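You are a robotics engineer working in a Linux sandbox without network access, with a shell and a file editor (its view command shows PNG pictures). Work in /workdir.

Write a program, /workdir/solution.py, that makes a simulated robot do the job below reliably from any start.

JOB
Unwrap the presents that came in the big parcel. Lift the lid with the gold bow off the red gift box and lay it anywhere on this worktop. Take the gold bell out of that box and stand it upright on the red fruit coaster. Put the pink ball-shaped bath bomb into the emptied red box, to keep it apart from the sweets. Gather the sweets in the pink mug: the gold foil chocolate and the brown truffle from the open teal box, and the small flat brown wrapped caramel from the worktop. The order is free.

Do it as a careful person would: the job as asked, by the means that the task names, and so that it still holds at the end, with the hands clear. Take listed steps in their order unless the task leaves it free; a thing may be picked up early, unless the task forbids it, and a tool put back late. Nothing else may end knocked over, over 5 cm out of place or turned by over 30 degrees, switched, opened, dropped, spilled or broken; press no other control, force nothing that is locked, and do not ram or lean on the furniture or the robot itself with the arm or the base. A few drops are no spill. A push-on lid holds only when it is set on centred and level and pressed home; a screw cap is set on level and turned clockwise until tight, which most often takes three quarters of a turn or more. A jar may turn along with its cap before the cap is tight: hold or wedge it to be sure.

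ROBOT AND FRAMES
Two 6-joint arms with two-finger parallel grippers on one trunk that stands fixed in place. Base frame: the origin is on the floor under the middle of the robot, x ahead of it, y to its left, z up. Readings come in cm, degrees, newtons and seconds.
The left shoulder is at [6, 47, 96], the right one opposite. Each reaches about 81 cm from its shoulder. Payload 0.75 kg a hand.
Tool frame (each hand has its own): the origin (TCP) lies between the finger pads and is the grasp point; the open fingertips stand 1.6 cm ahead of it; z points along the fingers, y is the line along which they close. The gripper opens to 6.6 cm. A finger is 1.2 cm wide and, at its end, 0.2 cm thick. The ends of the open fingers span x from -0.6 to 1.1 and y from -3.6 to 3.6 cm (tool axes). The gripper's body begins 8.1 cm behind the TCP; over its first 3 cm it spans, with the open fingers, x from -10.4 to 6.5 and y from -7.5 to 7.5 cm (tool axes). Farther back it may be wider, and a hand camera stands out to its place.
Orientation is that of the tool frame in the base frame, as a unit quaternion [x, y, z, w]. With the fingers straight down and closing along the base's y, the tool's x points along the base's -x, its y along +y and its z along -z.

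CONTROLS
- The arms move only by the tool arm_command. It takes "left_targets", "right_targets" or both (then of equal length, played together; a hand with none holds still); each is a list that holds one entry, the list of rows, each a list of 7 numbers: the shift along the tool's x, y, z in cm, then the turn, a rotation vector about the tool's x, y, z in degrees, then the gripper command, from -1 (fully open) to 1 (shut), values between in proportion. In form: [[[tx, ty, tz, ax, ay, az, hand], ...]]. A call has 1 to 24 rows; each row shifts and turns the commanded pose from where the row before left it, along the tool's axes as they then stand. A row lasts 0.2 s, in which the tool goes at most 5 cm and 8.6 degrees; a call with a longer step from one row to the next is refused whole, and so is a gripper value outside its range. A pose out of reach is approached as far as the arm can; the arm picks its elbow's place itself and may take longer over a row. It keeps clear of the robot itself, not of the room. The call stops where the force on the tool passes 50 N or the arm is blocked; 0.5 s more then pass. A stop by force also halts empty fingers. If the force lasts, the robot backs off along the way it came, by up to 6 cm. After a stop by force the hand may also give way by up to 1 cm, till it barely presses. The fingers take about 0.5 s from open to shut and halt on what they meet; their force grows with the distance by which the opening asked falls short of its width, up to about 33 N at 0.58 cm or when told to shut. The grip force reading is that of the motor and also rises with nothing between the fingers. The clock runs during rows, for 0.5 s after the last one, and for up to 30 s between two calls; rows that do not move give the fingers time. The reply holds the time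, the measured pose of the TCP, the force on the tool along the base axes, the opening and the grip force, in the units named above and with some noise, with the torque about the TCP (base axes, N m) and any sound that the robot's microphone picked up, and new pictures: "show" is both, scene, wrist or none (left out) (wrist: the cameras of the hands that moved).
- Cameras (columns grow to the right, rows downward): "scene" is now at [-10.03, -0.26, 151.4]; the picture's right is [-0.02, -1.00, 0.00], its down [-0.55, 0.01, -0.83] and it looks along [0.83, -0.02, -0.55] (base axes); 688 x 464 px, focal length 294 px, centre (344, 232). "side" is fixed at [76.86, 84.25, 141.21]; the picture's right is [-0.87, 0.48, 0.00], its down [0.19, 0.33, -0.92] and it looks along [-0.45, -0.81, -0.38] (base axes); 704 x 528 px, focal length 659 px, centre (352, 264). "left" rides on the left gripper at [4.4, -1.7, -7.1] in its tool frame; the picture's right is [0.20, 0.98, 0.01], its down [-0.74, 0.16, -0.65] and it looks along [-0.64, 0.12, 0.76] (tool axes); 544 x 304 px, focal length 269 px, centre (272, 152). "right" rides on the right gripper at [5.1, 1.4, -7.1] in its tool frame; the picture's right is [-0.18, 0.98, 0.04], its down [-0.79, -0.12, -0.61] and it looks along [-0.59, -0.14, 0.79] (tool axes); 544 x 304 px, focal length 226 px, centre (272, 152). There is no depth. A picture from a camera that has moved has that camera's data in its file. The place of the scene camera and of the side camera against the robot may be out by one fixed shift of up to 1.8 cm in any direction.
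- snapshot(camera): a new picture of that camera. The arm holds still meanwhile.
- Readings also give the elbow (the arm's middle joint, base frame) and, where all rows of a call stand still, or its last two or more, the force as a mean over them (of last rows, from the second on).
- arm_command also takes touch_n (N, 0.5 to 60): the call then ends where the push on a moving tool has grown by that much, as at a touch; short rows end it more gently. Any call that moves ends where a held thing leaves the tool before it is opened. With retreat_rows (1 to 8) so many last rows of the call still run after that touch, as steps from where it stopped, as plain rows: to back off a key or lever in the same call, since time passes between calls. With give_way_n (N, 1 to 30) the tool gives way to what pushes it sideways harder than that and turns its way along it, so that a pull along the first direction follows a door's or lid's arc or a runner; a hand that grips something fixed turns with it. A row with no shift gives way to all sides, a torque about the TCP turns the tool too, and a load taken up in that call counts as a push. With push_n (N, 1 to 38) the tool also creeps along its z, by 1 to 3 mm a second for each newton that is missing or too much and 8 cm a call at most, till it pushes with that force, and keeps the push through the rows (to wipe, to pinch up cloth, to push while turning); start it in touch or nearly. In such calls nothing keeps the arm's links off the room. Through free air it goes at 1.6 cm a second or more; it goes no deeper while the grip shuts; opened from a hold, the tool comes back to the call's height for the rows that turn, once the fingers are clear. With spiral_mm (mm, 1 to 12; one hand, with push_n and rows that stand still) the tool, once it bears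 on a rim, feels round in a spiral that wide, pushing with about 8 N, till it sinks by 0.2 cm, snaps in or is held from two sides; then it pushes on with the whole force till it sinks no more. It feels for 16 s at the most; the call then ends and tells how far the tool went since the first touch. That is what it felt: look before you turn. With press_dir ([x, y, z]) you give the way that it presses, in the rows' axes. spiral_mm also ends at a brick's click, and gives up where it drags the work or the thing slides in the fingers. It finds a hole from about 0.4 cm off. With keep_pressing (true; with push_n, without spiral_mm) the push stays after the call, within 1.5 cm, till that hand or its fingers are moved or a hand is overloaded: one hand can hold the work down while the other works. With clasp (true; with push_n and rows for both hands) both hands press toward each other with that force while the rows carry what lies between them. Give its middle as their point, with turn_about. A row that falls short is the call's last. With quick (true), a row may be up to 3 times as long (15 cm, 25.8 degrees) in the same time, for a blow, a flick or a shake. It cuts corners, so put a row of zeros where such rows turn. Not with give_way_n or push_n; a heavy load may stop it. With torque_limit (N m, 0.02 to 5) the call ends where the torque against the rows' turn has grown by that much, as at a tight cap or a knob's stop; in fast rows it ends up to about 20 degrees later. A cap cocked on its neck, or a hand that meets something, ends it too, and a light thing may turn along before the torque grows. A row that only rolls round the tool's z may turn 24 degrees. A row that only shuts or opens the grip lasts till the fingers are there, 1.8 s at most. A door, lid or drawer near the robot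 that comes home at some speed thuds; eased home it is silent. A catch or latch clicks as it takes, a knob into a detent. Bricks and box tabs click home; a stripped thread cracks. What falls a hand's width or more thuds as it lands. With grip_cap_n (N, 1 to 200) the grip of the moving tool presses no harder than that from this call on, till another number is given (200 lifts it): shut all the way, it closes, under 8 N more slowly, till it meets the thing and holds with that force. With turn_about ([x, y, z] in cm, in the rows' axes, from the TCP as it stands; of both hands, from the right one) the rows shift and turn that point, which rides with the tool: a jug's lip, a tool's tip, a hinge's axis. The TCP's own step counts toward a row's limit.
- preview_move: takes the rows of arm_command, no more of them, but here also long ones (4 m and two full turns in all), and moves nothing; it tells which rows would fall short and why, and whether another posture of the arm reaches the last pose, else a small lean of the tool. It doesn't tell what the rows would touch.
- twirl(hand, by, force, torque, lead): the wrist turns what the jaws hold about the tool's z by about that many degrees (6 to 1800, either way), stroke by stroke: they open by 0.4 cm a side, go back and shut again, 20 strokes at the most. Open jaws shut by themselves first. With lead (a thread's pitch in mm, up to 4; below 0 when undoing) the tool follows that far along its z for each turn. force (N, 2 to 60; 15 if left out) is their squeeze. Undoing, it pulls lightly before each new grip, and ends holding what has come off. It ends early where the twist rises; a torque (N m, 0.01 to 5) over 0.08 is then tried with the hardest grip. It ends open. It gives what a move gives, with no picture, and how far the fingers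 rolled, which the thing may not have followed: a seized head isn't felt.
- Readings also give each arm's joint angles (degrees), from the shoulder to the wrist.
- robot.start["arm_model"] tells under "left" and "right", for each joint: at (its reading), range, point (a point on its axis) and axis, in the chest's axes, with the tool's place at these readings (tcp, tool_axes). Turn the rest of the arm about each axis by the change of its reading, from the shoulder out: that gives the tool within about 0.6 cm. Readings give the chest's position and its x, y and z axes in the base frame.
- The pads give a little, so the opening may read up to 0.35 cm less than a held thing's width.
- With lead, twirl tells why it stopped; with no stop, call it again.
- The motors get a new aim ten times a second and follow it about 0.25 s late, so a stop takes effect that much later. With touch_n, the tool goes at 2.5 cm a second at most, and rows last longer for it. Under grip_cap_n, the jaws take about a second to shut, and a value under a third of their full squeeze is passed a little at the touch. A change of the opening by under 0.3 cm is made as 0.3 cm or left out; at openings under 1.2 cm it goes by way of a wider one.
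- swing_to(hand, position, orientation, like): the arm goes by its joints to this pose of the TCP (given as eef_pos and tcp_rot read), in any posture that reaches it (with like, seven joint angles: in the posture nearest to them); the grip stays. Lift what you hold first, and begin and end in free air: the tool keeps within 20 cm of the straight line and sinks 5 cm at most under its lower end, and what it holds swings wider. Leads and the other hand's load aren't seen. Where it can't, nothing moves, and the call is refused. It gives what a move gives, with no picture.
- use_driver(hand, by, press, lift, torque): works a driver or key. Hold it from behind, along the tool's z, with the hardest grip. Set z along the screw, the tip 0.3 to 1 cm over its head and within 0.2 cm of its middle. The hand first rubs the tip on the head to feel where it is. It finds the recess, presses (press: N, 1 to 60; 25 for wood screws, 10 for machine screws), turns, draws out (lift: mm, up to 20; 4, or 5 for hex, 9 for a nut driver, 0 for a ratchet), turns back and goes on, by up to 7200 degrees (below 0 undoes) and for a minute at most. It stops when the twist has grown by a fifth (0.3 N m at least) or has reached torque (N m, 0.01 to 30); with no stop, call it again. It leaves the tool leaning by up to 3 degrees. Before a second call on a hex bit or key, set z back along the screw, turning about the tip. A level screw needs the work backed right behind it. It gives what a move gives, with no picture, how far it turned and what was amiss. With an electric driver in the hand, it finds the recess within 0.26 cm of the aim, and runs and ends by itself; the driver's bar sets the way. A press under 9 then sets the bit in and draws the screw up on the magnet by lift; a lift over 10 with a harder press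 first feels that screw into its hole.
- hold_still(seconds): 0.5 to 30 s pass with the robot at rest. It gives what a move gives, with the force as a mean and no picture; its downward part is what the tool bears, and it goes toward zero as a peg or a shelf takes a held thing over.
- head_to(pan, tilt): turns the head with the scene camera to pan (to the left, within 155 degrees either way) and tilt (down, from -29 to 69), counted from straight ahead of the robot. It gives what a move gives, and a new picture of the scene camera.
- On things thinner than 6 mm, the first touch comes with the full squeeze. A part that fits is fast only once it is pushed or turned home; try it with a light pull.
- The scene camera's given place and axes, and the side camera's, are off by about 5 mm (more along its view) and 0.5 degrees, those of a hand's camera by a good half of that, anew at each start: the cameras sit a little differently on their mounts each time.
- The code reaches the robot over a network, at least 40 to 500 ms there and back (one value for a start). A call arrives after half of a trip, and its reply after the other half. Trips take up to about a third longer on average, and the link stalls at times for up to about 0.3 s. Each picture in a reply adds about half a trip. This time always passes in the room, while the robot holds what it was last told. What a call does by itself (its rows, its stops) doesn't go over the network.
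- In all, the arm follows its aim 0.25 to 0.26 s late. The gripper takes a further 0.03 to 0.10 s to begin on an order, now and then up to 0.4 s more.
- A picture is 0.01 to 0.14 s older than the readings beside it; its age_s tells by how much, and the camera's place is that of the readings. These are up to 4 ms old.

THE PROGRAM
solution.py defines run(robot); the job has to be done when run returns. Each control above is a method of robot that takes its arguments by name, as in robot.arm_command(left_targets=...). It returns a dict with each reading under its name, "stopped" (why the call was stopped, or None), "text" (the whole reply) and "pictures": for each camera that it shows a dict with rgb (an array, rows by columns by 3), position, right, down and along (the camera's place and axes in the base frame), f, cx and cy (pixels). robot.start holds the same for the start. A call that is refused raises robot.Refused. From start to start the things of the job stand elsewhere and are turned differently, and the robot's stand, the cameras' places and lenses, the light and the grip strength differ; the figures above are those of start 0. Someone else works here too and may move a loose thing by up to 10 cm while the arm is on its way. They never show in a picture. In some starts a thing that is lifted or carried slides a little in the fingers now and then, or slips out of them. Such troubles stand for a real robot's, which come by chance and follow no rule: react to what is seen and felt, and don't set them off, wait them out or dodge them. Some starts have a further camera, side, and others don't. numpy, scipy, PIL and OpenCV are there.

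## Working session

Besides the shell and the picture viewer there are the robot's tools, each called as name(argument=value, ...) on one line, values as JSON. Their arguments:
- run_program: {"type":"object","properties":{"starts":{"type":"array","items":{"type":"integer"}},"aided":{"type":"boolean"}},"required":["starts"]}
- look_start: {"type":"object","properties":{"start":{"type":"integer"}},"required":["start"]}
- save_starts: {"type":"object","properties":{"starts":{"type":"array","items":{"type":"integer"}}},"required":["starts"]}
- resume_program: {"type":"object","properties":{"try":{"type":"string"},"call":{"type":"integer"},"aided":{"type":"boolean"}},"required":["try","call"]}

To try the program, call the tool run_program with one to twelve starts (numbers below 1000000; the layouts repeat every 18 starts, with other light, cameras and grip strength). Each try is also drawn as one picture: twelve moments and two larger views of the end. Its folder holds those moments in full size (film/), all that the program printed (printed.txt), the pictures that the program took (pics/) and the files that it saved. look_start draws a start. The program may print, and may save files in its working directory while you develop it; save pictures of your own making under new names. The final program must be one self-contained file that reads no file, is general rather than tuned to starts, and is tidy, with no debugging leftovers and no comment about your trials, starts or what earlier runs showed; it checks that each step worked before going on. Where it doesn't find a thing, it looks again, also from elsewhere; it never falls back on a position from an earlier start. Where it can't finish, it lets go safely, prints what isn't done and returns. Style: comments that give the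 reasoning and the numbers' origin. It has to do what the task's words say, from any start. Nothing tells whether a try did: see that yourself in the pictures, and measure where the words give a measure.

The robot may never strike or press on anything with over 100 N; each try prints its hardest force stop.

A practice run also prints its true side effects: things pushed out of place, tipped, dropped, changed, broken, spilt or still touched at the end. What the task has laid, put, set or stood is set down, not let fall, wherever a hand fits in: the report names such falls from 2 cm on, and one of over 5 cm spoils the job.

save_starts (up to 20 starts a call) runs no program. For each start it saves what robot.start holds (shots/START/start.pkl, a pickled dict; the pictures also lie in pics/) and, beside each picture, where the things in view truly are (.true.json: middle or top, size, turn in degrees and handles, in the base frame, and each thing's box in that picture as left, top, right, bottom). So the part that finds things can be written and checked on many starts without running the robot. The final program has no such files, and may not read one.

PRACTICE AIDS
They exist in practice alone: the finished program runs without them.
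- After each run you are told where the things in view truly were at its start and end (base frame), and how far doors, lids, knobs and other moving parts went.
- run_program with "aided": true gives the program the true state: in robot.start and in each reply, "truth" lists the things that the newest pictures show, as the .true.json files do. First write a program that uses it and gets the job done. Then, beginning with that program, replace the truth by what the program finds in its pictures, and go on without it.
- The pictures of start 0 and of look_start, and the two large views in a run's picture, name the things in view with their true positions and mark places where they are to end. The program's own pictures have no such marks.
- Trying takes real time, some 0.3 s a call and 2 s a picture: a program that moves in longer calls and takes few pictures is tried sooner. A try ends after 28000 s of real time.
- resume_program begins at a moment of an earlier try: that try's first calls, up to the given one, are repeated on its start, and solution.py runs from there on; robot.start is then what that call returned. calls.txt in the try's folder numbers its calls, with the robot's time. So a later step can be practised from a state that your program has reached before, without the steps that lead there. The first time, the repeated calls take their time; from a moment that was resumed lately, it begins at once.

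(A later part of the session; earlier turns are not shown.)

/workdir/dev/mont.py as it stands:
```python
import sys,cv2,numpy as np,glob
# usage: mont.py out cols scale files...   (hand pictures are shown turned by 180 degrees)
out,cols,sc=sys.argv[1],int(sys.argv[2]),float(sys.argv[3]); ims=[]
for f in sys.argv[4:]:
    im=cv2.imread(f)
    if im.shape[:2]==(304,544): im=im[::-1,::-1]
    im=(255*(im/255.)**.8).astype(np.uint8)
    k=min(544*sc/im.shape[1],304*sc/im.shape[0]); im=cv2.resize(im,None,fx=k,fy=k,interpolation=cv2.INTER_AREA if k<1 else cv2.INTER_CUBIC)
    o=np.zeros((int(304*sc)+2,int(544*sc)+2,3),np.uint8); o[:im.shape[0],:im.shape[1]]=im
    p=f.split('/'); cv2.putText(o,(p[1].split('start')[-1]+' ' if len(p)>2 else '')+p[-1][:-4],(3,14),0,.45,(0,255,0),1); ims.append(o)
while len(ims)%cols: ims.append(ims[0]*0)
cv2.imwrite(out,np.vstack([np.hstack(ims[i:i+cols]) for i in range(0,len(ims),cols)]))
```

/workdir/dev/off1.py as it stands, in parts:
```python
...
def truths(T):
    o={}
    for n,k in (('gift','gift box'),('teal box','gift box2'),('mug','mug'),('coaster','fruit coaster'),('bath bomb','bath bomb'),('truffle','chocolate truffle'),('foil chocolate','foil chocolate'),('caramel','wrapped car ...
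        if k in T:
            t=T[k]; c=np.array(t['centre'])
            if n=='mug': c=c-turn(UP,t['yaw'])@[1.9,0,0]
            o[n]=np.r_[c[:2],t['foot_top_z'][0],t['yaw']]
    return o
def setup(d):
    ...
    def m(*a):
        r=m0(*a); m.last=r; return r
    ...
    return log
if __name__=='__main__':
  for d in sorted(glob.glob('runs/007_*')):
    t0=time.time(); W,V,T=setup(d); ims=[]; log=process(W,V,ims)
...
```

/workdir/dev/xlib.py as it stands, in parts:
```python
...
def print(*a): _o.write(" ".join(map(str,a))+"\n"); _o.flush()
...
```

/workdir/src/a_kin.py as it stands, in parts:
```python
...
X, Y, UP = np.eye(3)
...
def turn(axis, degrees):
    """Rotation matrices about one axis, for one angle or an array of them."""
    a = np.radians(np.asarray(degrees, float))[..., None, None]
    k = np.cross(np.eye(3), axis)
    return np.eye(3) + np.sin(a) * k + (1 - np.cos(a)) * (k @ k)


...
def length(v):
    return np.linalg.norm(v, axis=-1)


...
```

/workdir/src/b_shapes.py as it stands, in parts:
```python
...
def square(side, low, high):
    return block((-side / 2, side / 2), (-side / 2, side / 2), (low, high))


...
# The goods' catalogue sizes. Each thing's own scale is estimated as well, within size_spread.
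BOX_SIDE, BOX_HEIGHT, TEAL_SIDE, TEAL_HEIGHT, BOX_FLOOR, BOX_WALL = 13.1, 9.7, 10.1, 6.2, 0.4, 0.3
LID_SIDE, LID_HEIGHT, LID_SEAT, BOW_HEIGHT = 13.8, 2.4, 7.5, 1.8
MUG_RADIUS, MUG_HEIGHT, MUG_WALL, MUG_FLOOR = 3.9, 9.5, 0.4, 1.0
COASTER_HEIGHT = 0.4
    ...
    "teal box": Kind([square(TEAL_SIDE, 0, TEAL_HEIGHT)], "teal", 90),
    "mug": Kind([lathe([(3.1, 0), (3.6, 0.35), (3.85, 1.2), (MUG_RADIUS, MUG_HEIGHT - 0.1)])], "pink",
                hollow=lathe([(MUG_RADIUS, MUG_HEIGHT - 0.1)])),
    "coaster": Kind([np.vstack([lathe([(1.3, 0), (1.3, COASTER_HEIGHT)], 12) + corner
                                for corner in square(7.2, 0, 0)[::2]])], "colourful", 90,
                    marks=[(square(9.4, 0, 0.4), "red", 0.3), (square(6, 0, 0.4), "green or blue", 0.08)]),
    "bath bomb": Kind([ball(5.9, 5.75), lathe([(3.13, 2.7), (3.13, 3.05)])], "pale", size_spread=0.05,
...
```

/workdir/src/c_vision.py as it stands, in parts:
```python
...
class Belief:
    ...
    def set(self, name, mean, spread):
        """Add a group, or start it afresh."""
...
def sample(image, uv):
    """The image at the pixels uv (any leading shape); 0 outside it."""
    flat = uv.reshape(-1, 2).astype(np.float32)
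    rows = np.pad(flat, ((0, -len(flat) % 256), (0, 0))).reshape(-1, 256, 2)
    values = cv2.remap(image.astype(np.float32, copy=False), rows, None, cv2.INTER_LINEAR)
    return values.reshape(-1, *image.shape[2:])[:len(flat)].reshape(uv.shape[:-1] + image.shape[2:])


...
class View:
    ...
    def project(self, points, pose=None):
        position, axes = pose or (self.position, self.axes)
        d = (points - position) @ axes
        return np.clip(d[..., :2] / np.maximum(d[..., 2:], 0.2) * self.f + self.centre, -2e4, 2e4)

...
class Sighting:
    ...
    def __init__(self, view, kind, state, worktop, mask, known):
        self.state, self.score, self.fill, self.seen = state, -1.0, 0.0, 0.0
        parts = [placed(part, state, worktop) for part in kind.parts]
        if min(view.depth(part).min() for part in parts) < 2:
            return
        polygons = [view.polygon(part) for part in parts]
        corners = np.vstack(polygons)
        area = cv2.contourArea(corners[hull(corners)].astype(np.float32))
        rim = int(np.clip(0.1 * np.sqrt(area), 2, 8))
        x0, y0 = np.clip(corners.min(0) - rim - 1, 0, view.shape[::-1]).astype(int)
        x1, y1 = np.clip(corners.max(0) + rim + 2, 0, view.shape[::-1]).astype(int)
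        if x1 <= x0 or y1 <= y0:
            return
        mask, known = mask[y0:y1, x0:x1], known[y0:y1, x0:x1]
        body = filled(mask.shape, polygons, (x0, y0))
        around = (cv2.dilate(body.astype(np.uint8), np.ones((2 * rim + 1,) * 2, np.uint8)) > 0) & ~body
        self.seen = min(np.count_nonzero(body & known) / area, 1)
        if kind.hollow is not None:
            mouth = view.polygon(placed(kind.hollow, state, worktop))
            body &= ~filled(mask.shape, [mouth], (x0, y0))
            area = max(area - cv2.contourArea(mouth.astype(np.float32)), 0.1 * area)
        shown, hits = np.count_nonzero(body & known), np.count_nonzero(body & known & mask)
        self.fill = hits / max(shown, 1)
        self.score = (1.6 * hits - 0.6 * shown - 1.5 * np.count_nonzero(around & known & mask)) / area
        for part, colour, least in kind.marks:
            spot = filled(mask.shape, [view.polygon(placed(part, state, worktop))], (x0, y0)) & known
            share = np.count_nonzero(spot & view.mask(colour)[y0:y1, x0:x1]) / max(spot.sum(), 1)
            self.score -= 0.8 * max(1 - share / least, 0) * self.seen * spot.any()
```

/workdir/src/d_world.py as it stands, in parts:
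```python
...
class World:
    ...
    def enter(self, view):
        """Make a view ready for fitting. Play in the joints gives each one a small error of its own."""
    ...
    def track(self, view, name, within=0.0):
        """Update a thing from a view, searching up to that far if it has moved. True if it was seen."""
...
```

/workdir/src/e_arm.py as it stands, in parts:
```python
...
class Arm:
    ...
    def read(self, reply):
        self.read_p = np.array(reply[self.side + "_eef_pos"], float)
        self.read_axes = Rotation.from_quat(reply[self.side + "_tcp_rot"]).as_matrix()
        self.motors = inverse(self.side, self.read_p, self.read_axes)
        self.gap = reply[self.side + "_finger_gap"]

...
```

```bash
cd /workdir && cat > dev/off2.py <<'E'
exec(open('dev/off1.py').read().split("if __name__")[0])
for k in('gift','teal box','mug','coaster'): KINDS[k].size_spread=.03
C=[];Z=[]
for d in sorted(glob.glob('runs/007_*')):
    W,V,T=setup(d); W.belief.set('worktop',[T['gift'][2]],[.04])
    N=('gift','teal box','mug','coaster','bath bomb')
    for n in N: W.put(n,np.r_[T[n][:2],0,T[n][3],1,1],.15)
    for v in V:
        W.enter(v)
        for n in N: W.track(v,n)
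    t=pickle.load(open(d+'/T.pkl','rb'))['bath bomb']
    z=np.hstack([W.belief[n][4:] for n in N[:4]]); Z.append(z)
    print(d[-2:],(z-1)*100,W.belief['bath bomb'][4:]*[6.26,5.75],t['size'],t['tilt'],' '.join(str(W.at(n)[:2]-T[n][:2]) for n in N))
    C+=[W.belief['left'].copy()]
print((np.mean(Z,0)-1)*100); print(np.mean(C,0)); print(np.std(C,0))
E
python dev/off2.py; python dev/mont.py tmp/m.png 3 1.1 tmp/o_10_0[045].png tmp/o_7_{00,11,12}.png tmp/o_14_{12,13,14}.png
```

```text
t0 [ 0.31  1.75 -0.22  1.12  0.99  3.28 -4.44 -0.19] [6.9  6.32] [6.6, 6.7, 6.0] 0 [ 0.05 -0.08] [-0.08  0.15] [-0.18  0.07] [0.16 0.  ] [-0.11  0.04]
t1 [-0.49  1.17 -1.38  0.58  1.13  2.04 -6.58 -0.75] [6.58 5.87] [6.2, 6.3, 5.8] 0 [0.   0.04] [0.07 0.14] [-0.05 -0.04] [ 0.1  -0.06] [-0.15 -0.08]
10 [-1.12  0.9  -2.02  1.28 -1.06  2.5  -3.06 -0.14] [5.96 5.84] [5.7, 5.8, 5.5] 0 [ 0.1  -0.01] [ 0.11 -0.06] [-0.14 -0.08] [0.04 0.01] [0.12 0.11]
11 [ 0.18  1.72 -0.81  1.63  1.21  2.89 -4.58 -0.5 ] [6.84 6.13] [6.5, 6.6, 6.1] 0 [-0.04 -0.01] [-0.11  0.09] [-0.17  0.05] [0.03 0.1 ] [-0.01 -0.08]
12 [ 0.16  1.96 -0.78  0.4   1.33  3.15 -4.86 -0.35] [6.1  5.88] [5.7, 5.8, 5.8] 0 [-0.08 -0.03] [-0.08  0.13] [-0.01 -0.01] [0.   0.06] [-0.05  0.04]
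14 [-0.69  1.62 -1.71  1.13  0.5   2.76 -5.75 -0.58] [6.87 5.66] [6.5, 6.6, 5.6] 0 [0.13 0.03] [ 0.13 -0.02] [ 0.07 -0.23] [0.02 0.03] [-0.   -0.02]
t3 [ 0.34  0.96 -1.1   0.49  2.04  3.23 -5.61 -0.09] [6.76 5.88] [6.4, 6.5, 5.9] 0 [-0.11 -0.06] [-0.1   0.02] [-0.22  0.06] [0.08 0.15] [-0.12 -0.25]
t5 [-0.19  0.82 -1.22  1.31  1.32  2.73 -7.59 -0.39] [6.84 5.56] [6.5, 6.6, 5.5] 0 [-0.09 -0.08] [-0.    0.02] [-0.14  0.01] [0.1  0.01] [-0.23 -0.15]
t7 [-0.16  0.25 -1.68  1.13  0.41  3.57 -6.7  -0.95] [6.37 6.04] [6.0, 6.1, 6.2] 0 [ 0.06 -0.02] [0.02 0.04] [-0.02  0.05] [ 0.14 -0.04] [-0.06  0.07]
t8 [-0.69  1.19 -1.48  2.33  1.    3.18 -6.93 -0.81] [6.53 6.15] [6.2, 6.3, 6.1] 0 [0.   0.04] [-0.05  0.02] [-0.1   0.07] [0.07 0.02] [ 0.01 -0.1 ]
[-0.24  1.23 -1.24  1.14  0.89  2.93 -5.61 -0.48]
[-0.31  0.2  -0.06  0.61 -0.05  0.49  0.   -0.11  0.01 -0.23  0.01  0.14  0.13  0.06  0.17  0.03]
[0.73 0.41 0.51 1.59 1.48 2.25 0.11 0.19 0.04 0.28 0.28 0.15 0.16 0.1  0.07 0.11]
```

View /workdir/tmp/m.png

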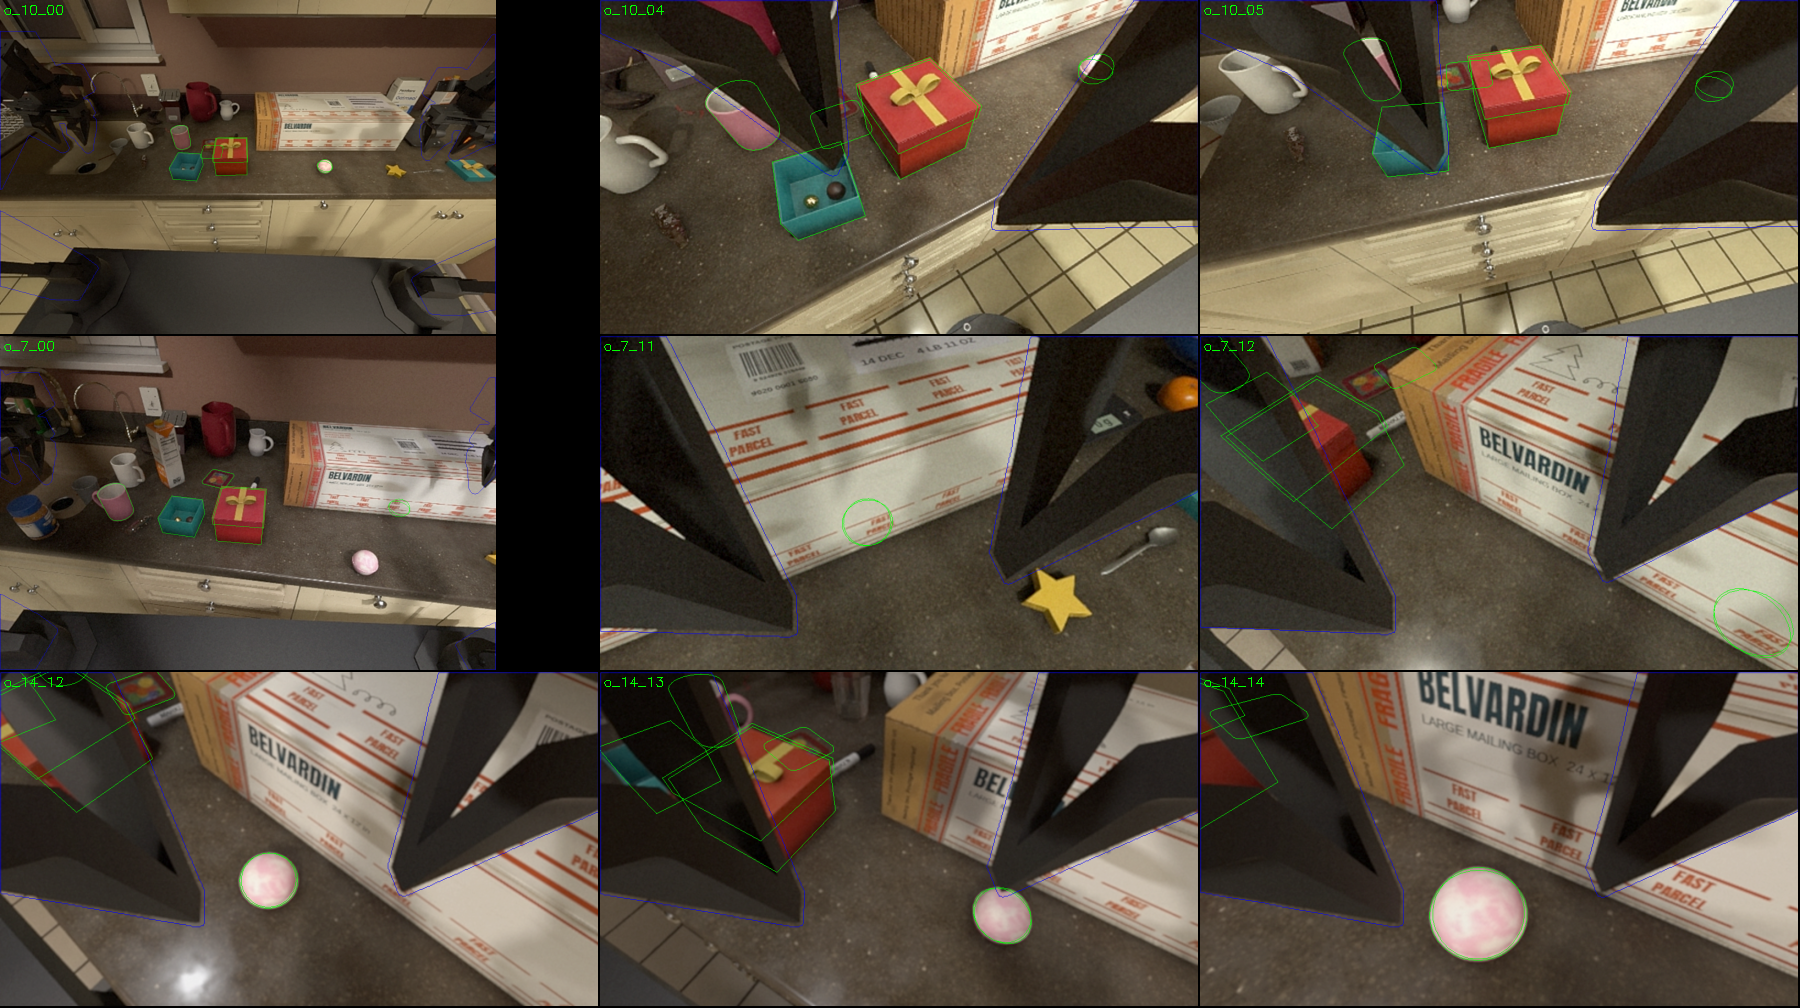

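```bash
cd /workdir && python - <<'E'
p='src/b_shapes.py'; s=open(p).read()
s=s.replace("13.1, 9.7, 10.1, 6.2, 0.4, 0.3","13.05, 9.75, 10.0, 6.25, 0.4, 0.3").replace("13.8, 2.4, 7.5, 1.8","13.8, 2.4, 7.6, 1.8").replace("3.9, 9.5, 0.4, 1.0","3.92, 9.6, 0.4, 1.0").replace("MUG_HEIGHT - 0.1","MUG_HEIGHT").replace("square(7.2, 0, 0)","square(6.7, 0, 0)").replace("square(9.4, 0, 0.4)","square(8.8, 0, 0.4)").replace("square(6, 0, 0.4)","square(5.8, 0, 0.4)")
open(p,'w').write(s)
p='src/c_vision.py'; s=open(p).read()
s=s.replace("- 1.5 * np.count_nonzero(around & known & mask)) / area","- 0.27 * np.sqrt(area) / rim * spill) / area")
s=s.replace("        self.fill = hits / max(shown, 1)\n","        self.fill, spill = hits / max(shown, 1), np.count_nonzero(around & known & mask)\n")
open(p,'w').write(s)
E
cat > dev/off3.py <<'E'
exec(open('dev/off1.py').read().split("if __name__")[0])
def truthworld(d):
    W,V,T=setup(d); W.belief.set('worktop',[T['gift'][2]],[.04])
    N=('gift','teal box','mug','coaster','bath bomb')
    for n in N: W.put(n,np.r_[T[n][:2],0,T[n][3],1,1],.15)
    for v in V:
        W.enter(v)
        for n in N: W.track(v,n)
    for v in V: W.enter(v)
    return W,V,T
if __name__=='__main__':
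  rows=[]
  for d in sorted(glob.glob('runs/007_*')):
    W,V,T=truthworld(d)
    c=T['caramel']; g=np.stack(np.meshgrid(np.linspace(-4,4,120),np.linspace(-7,7,210),indexing='ij'),-1)
    P=np.dstack([g,np.full(g.shape[:2],.8)])@turn(UP,c[3]).T+c[:3]; r=[]
    for v in V:
        uv=v.project(P)
        if sample(v.clear,uv).mean()>.75:
            im=np.clip(sample(v.rgb,uv)/np.exp(W.casts[v.camera])*90,0,255).astype(np.uint8)[...,::-1].copy()
            cv2.putText(im,f'{d[-2:]} {v.camera[0]} {length(v.position-c[:3]):.0f}',(2,10),0,.35,(0,255,0)); r.append(im)
            for sx in(-1,1):
                for sy in(-1,1): cv2.circle(im,(int(105+sy*4.7*15),int(60+sx*1.4*15)),1,(0,255,255),-1)
    r=(r+[r[0]*0]*8)[:8]; rows.append(np.hstack(r))
  cv2.imwrite('tmp/m.png',np.vstack(rows))
E
python dev/off3.py
```

```text
(no output)
```

View /workdir/tmp/m.png

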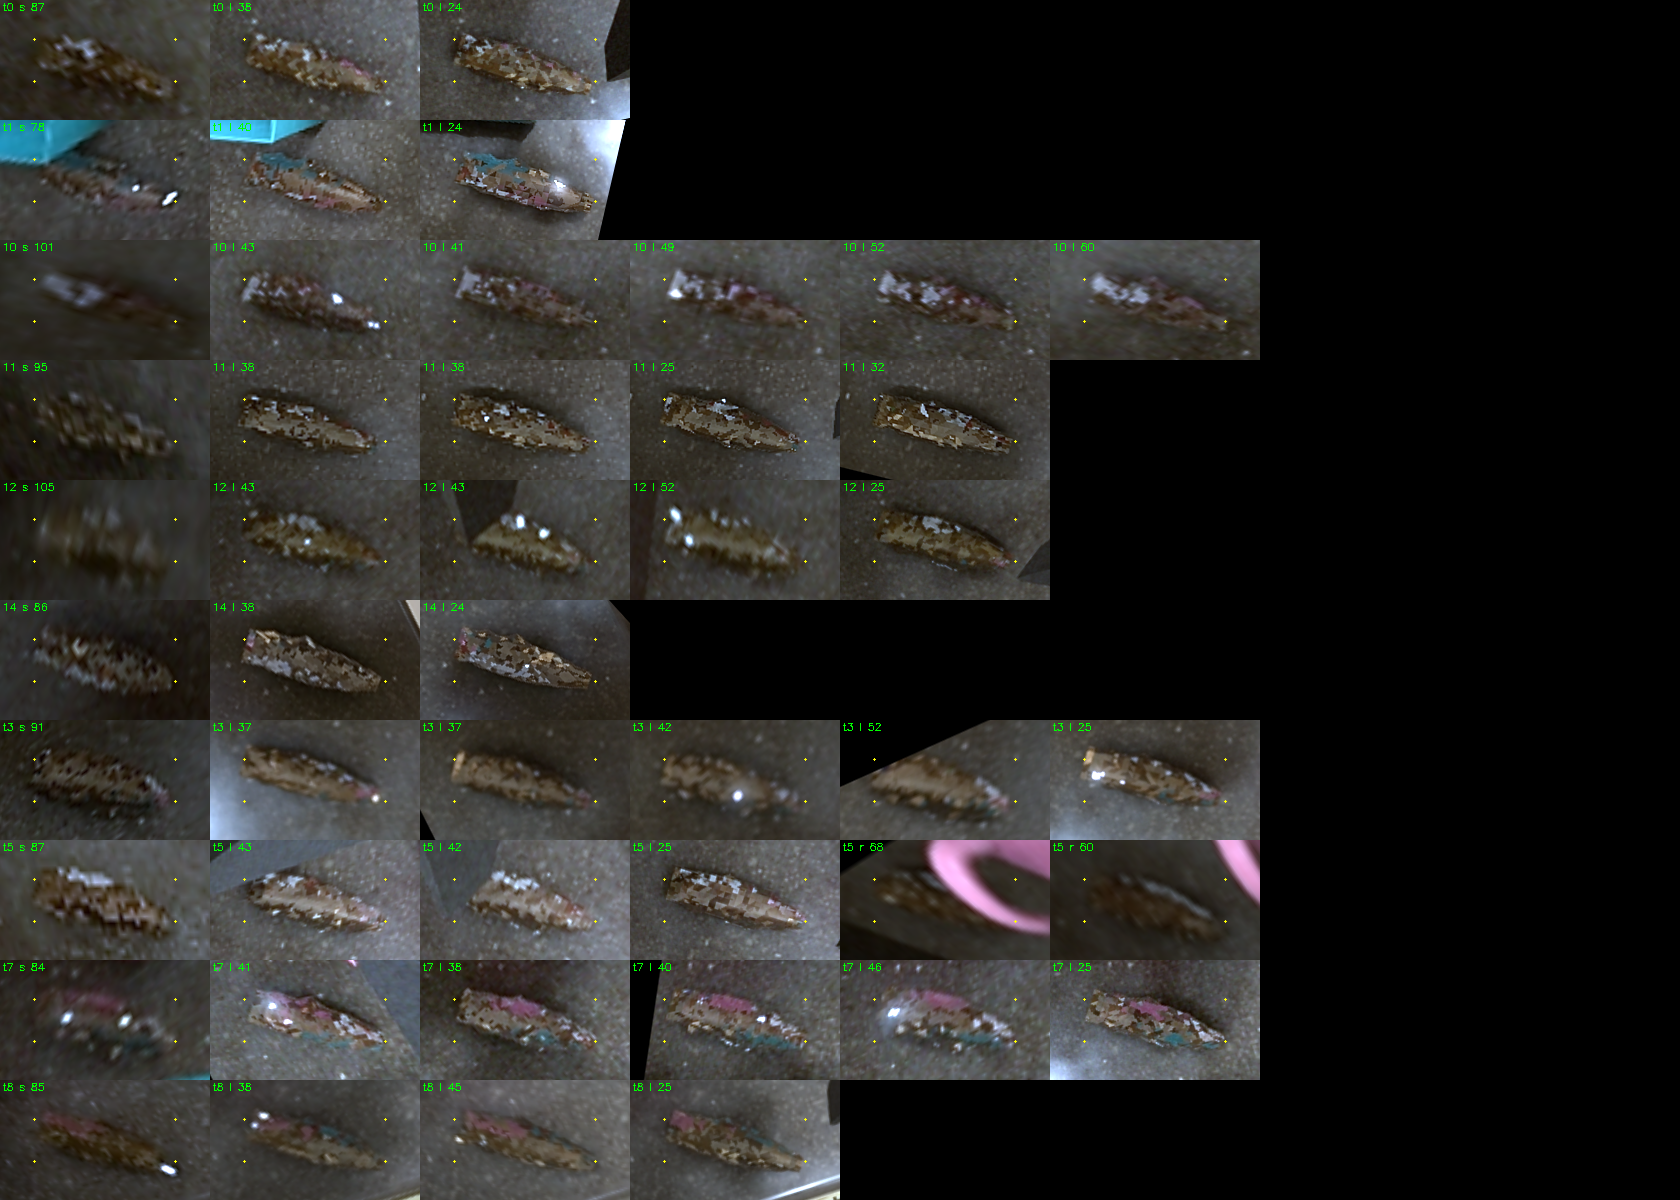

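```bash
cd /workdir && cat > dev/off4.py <<'E'
exec(open('dev/off3.py').read().split("if __name__=='__main__':\n  rows")[0])
def blur(x,s): return cv2.GaussianBlur(x.astype(np.float32),(0,0),s)
def feats(v,W):
    s=np.clip(.2*v.f/(v.position[2]-W.worktop),1,4)
    a,b=v.redness,v.blueness
    t=np.clip((-.12*a+.17*b)/(.12**2+.17**2),-.25,np.clip(.4+1.2*v.light,.3,1.2))
    off=np.hypot(a+.12*t,b-.17*t)
    L=v.light.astype(np.float32)
    r=np.abs(L-blur(L,1.5*s))
    flat=v.clear&(blur(off,3)<.08)&(np.abs(L)<.6)
    r0=np.median(blur(r,s)[flat]); o0=np.median(blur(off,s)[flat])
    return blur(np.minimum(off/(o0+.03),3),s),blur(np.minimum(r/(r0+.01),3),s),r0,o0
rows=[]
for d in sorted(glob.glob('runs/007_*')):
    W,V,T=truthworld(d)
    c=T['caramel']; g=np.stack(np.meshgrid(np.linspace(-4,4,96),np.linspace(-7,7,168),indexing='ij'),-1)
    P=np.dstack([g,np.full(g.shape[:2],.8)])@turn(UP,c[3]-14).T+c[:3]; r=[]
    vs=[v for v in V if sample(v.clear,v.project(P)).mean()>.75 and v.camera!='right']
    for v in (vs[0],vs[1],vs[-1]):
        uv=v.project(P); o,ro,r0,o0=feats(v,W)
        im=np.clip(sample(v.rgb,uv)/np.exp(W.casts[v.camera])*90,0,255).astype(np.uint8)[...,::-1].copy()
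        cs,_=cv2.findContours((sample(o+ro,uv)>2.6).astype(np.uint8),cv2.RETR_LIST,cv2.CHAIN_APPROX_SIMPLE); cv2.drawContours(im,cs,-1,(0,255,0),1)
        cv2.putText(im,f'{r0:.3f} {o0:.3f}',(2,10),0,.35,(0,255,255))
        r+=[im]+[np.dstack([np.clip(sample(f,uv)*85,0,255).astype(np.uint8)]*3) for f in(o,ro)]
    rows.append(np.hstack(r))
cv2.imwrite('tmp/m.png',np.vstack(rows))
E
python dev/off4.py
```

```text
(no output)
```

View /workdir/tmp/m.png

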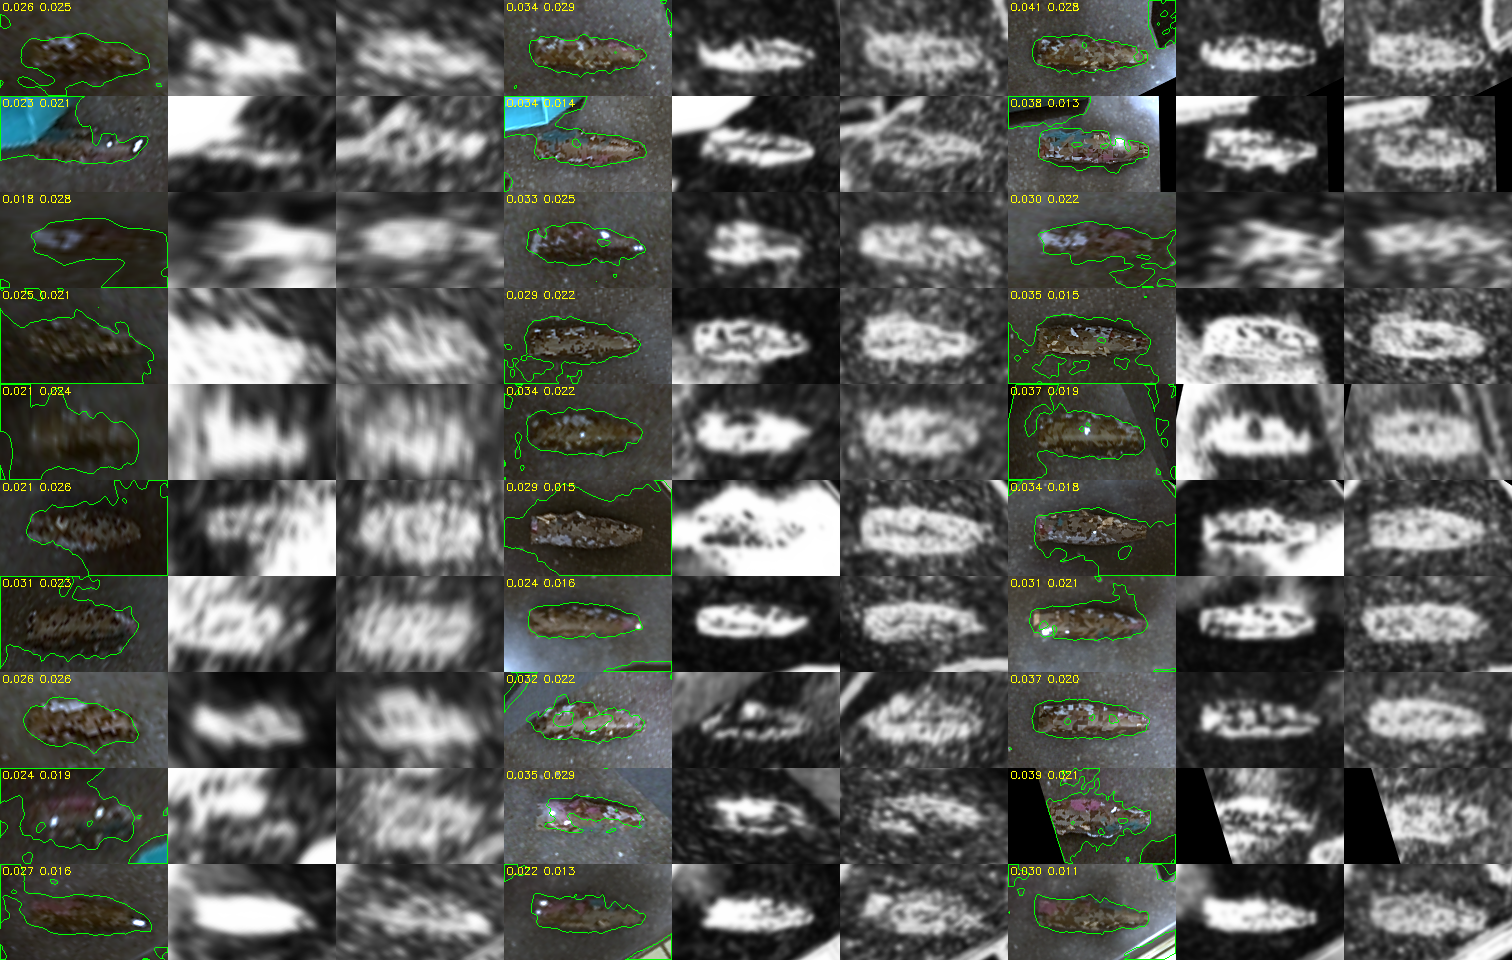

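```bash
cd /workdir && python - <<'E'
p='dev/off4.py'; s=open(p).read()
a=s.index('def feats'); b=s.index('rows=[]')
s=s[:a]+'''def feats(v,W):
    pc=v.f/(v.position[2]-W.worktop); s=np.clip(.2*pc,1,4); k=2*int(1.3*pc)+1
    f=np.clip(128+np.dstack([60*v.light,150*v.redness,150*v.blueness]),0,255).astype(np.uint8)
    r=cv2.absdiff(f,cv2.medianBlur(f,k)).astype(np.float32)
    flat=v.clear&(np.hypot(v.redness,v.blueness)<.15)&(np.abs(v.light)<.6)
    r0=np.median(blur(r,s)[flat],0); r=r/(r0+.5)
    return blur(np.minimum(np.hypot(r[...,1],r[...,2])/1.5,3),s),blur(np.minimum(r[...,0],3),s),r0[0],r0[1]
'''+s[b:].replace('>2.6','>3.2')+'''
ims=[]
for i in (0,4,6):
    o,ro,_,_=feats(V[i],W); im=V[i].rgb[...,::-1].copy(); im[(o+ro>3.2)&V[i].clear]=(0,255,0); ims.append(cv2.resize(im,(504,304)))
cv2.imwrite('tmp/m.png',np.vstack(rows+[np.hstack(ims)]))
'''
open(p,'w').write(s)
E
python dev/off4.py
```

```text
(no output)
```

View /workdir/tmp/m.png

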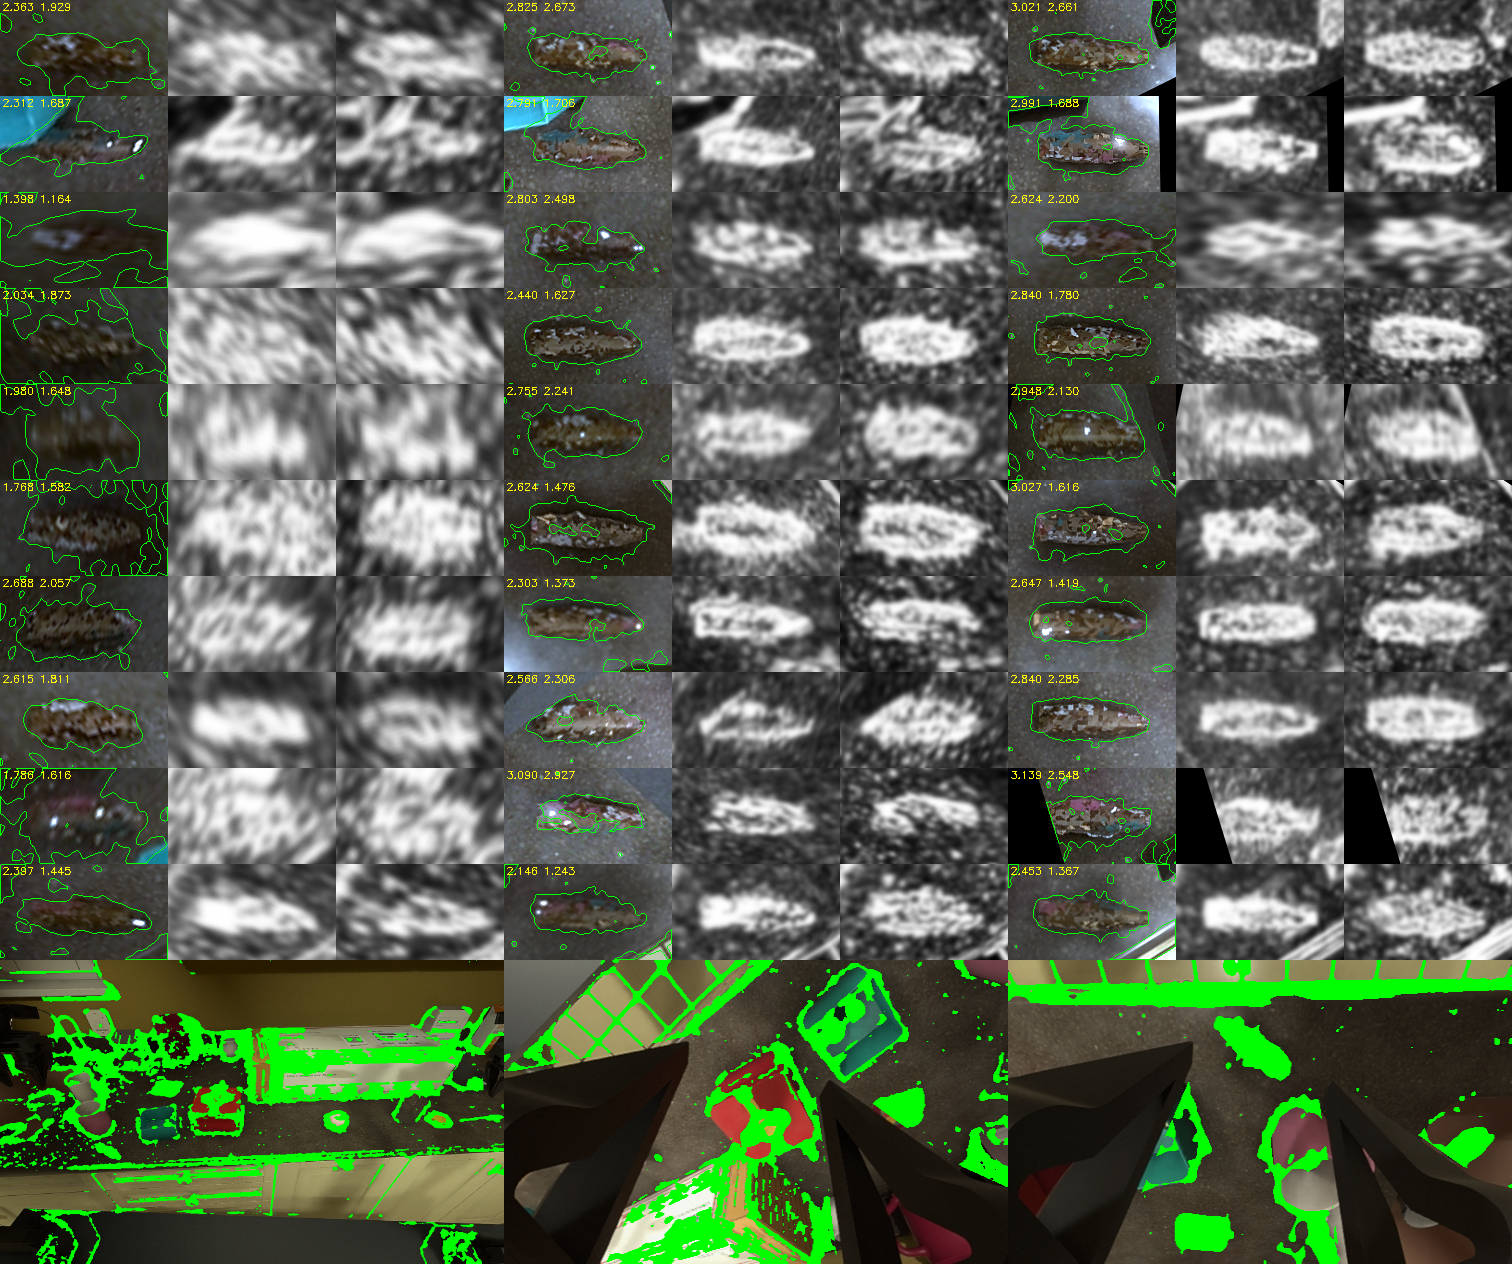

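```bash
cd /workdir
ls runs/004_start9/pics runs/004_start9; cat dev/e3.py | head -40; python dev/mont.py tmp/m.png 3 1.1 $(ls runs/004_start9/pics/*left.png | tail -9)
```

```text
runs/004_start9:
calls.txt
film
film.png
log.pkl
moves.pkl
out.txt
pics
printed.txt
solution.py

runs/004_start9/pics:
000_left.json
000_left.png
000_right.json
000_right.png
000_scene.json
000_scene.png
000_side.json
000_side.png
105_left.json
105_left.png
120_left.json
120_left.png
123_left.json
123_left.png
125_left.json
125_left.png
130_left.json
130_left.png
136_left.json
136_left.png
138_left.json
138_left.png
141_left.json
141_left.png
143_left.json
143_left.png
145_scene.json
145_scene.png
def run(robot):
    L,Rr=Arm(robot,'left'),Arm(robot,'right'); S=robot.start
    lid=truth(S,'box lid')[0]; c=np.array(lid['centre']); top=lid['foot_top_z'][1]
    k=np.array([c[0],c[1],top])
    for p,R in (([32,30,112],ori(-20,0)),([48,15,110],ori(-80,30,-40)),([60,20,112],ori(-30,50)),([32,30,112],ori(-20,0))):
        L.move(p,R,still=3,tag='base'); q0=ik('left',np.array(p,float),R)
        for s in (2.5,3,2.5,2,1.5,1,.5,0,-.5,-1,-3,-2.5,-2,-1.5,-1,-.5,0,.5,.5,1):
            P,Q,_,_=fk('left',q0+s*np.array([1,1,-1,1,1,1])); L.move(P,Q,tag=f'hy{s}',still=1)
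    yaw=lid['yaw']
    R=ori(yaw,30)
    g=k+[0,0,-1.6]-R[:,2]*1.8+[-.2,.7,0]
    L.move(g+[0,0,10],R,tag='above',g=-.5); L.move(g+[0,0,3],step=1,tag='above'); L.snap('lid3')
    for i in range(12): 
        L.move(L.cp-[0,0,.4],tag='dn')
    L.snap('lid0')
    L.move(g=1,still=3,tag='shut',grip_cap_n=15); L.snap('shut')
    L.move(L.cp+[0,0,9],tag='lift',step=.5); L.snap('lift')
    q=np.array([32,c[1]-18,g[2]-7.5])
    L.move(q+[0,0,14],ori(L.az(q),38),tag='over',step=2)
    L.move(L.cp-[0,0,13],ori(L.az(q),30),tag='low');L.move(L.cp-[0,0,4],tag='touch',touch_n=5,step=.3); L.snap('down')
    L.move(g=-.5,still=2); L.move(L.cp+[-3,5,16]); L.move(g=-1)
    az=L.az(k)
    for t,o in ((0,[-3,3,5]),(15,[-3,3,6]),(35,[-4,4,4]),(35,[-2,2,1])):
        L.move(k+o,ori(az,t),tag='bell',still=2); r=L.snap('bell')
    print(truth(r,'bell ornament'))
    L.move([28,30,122],ori(-30,20))
    L.snap('scene','scene')
```

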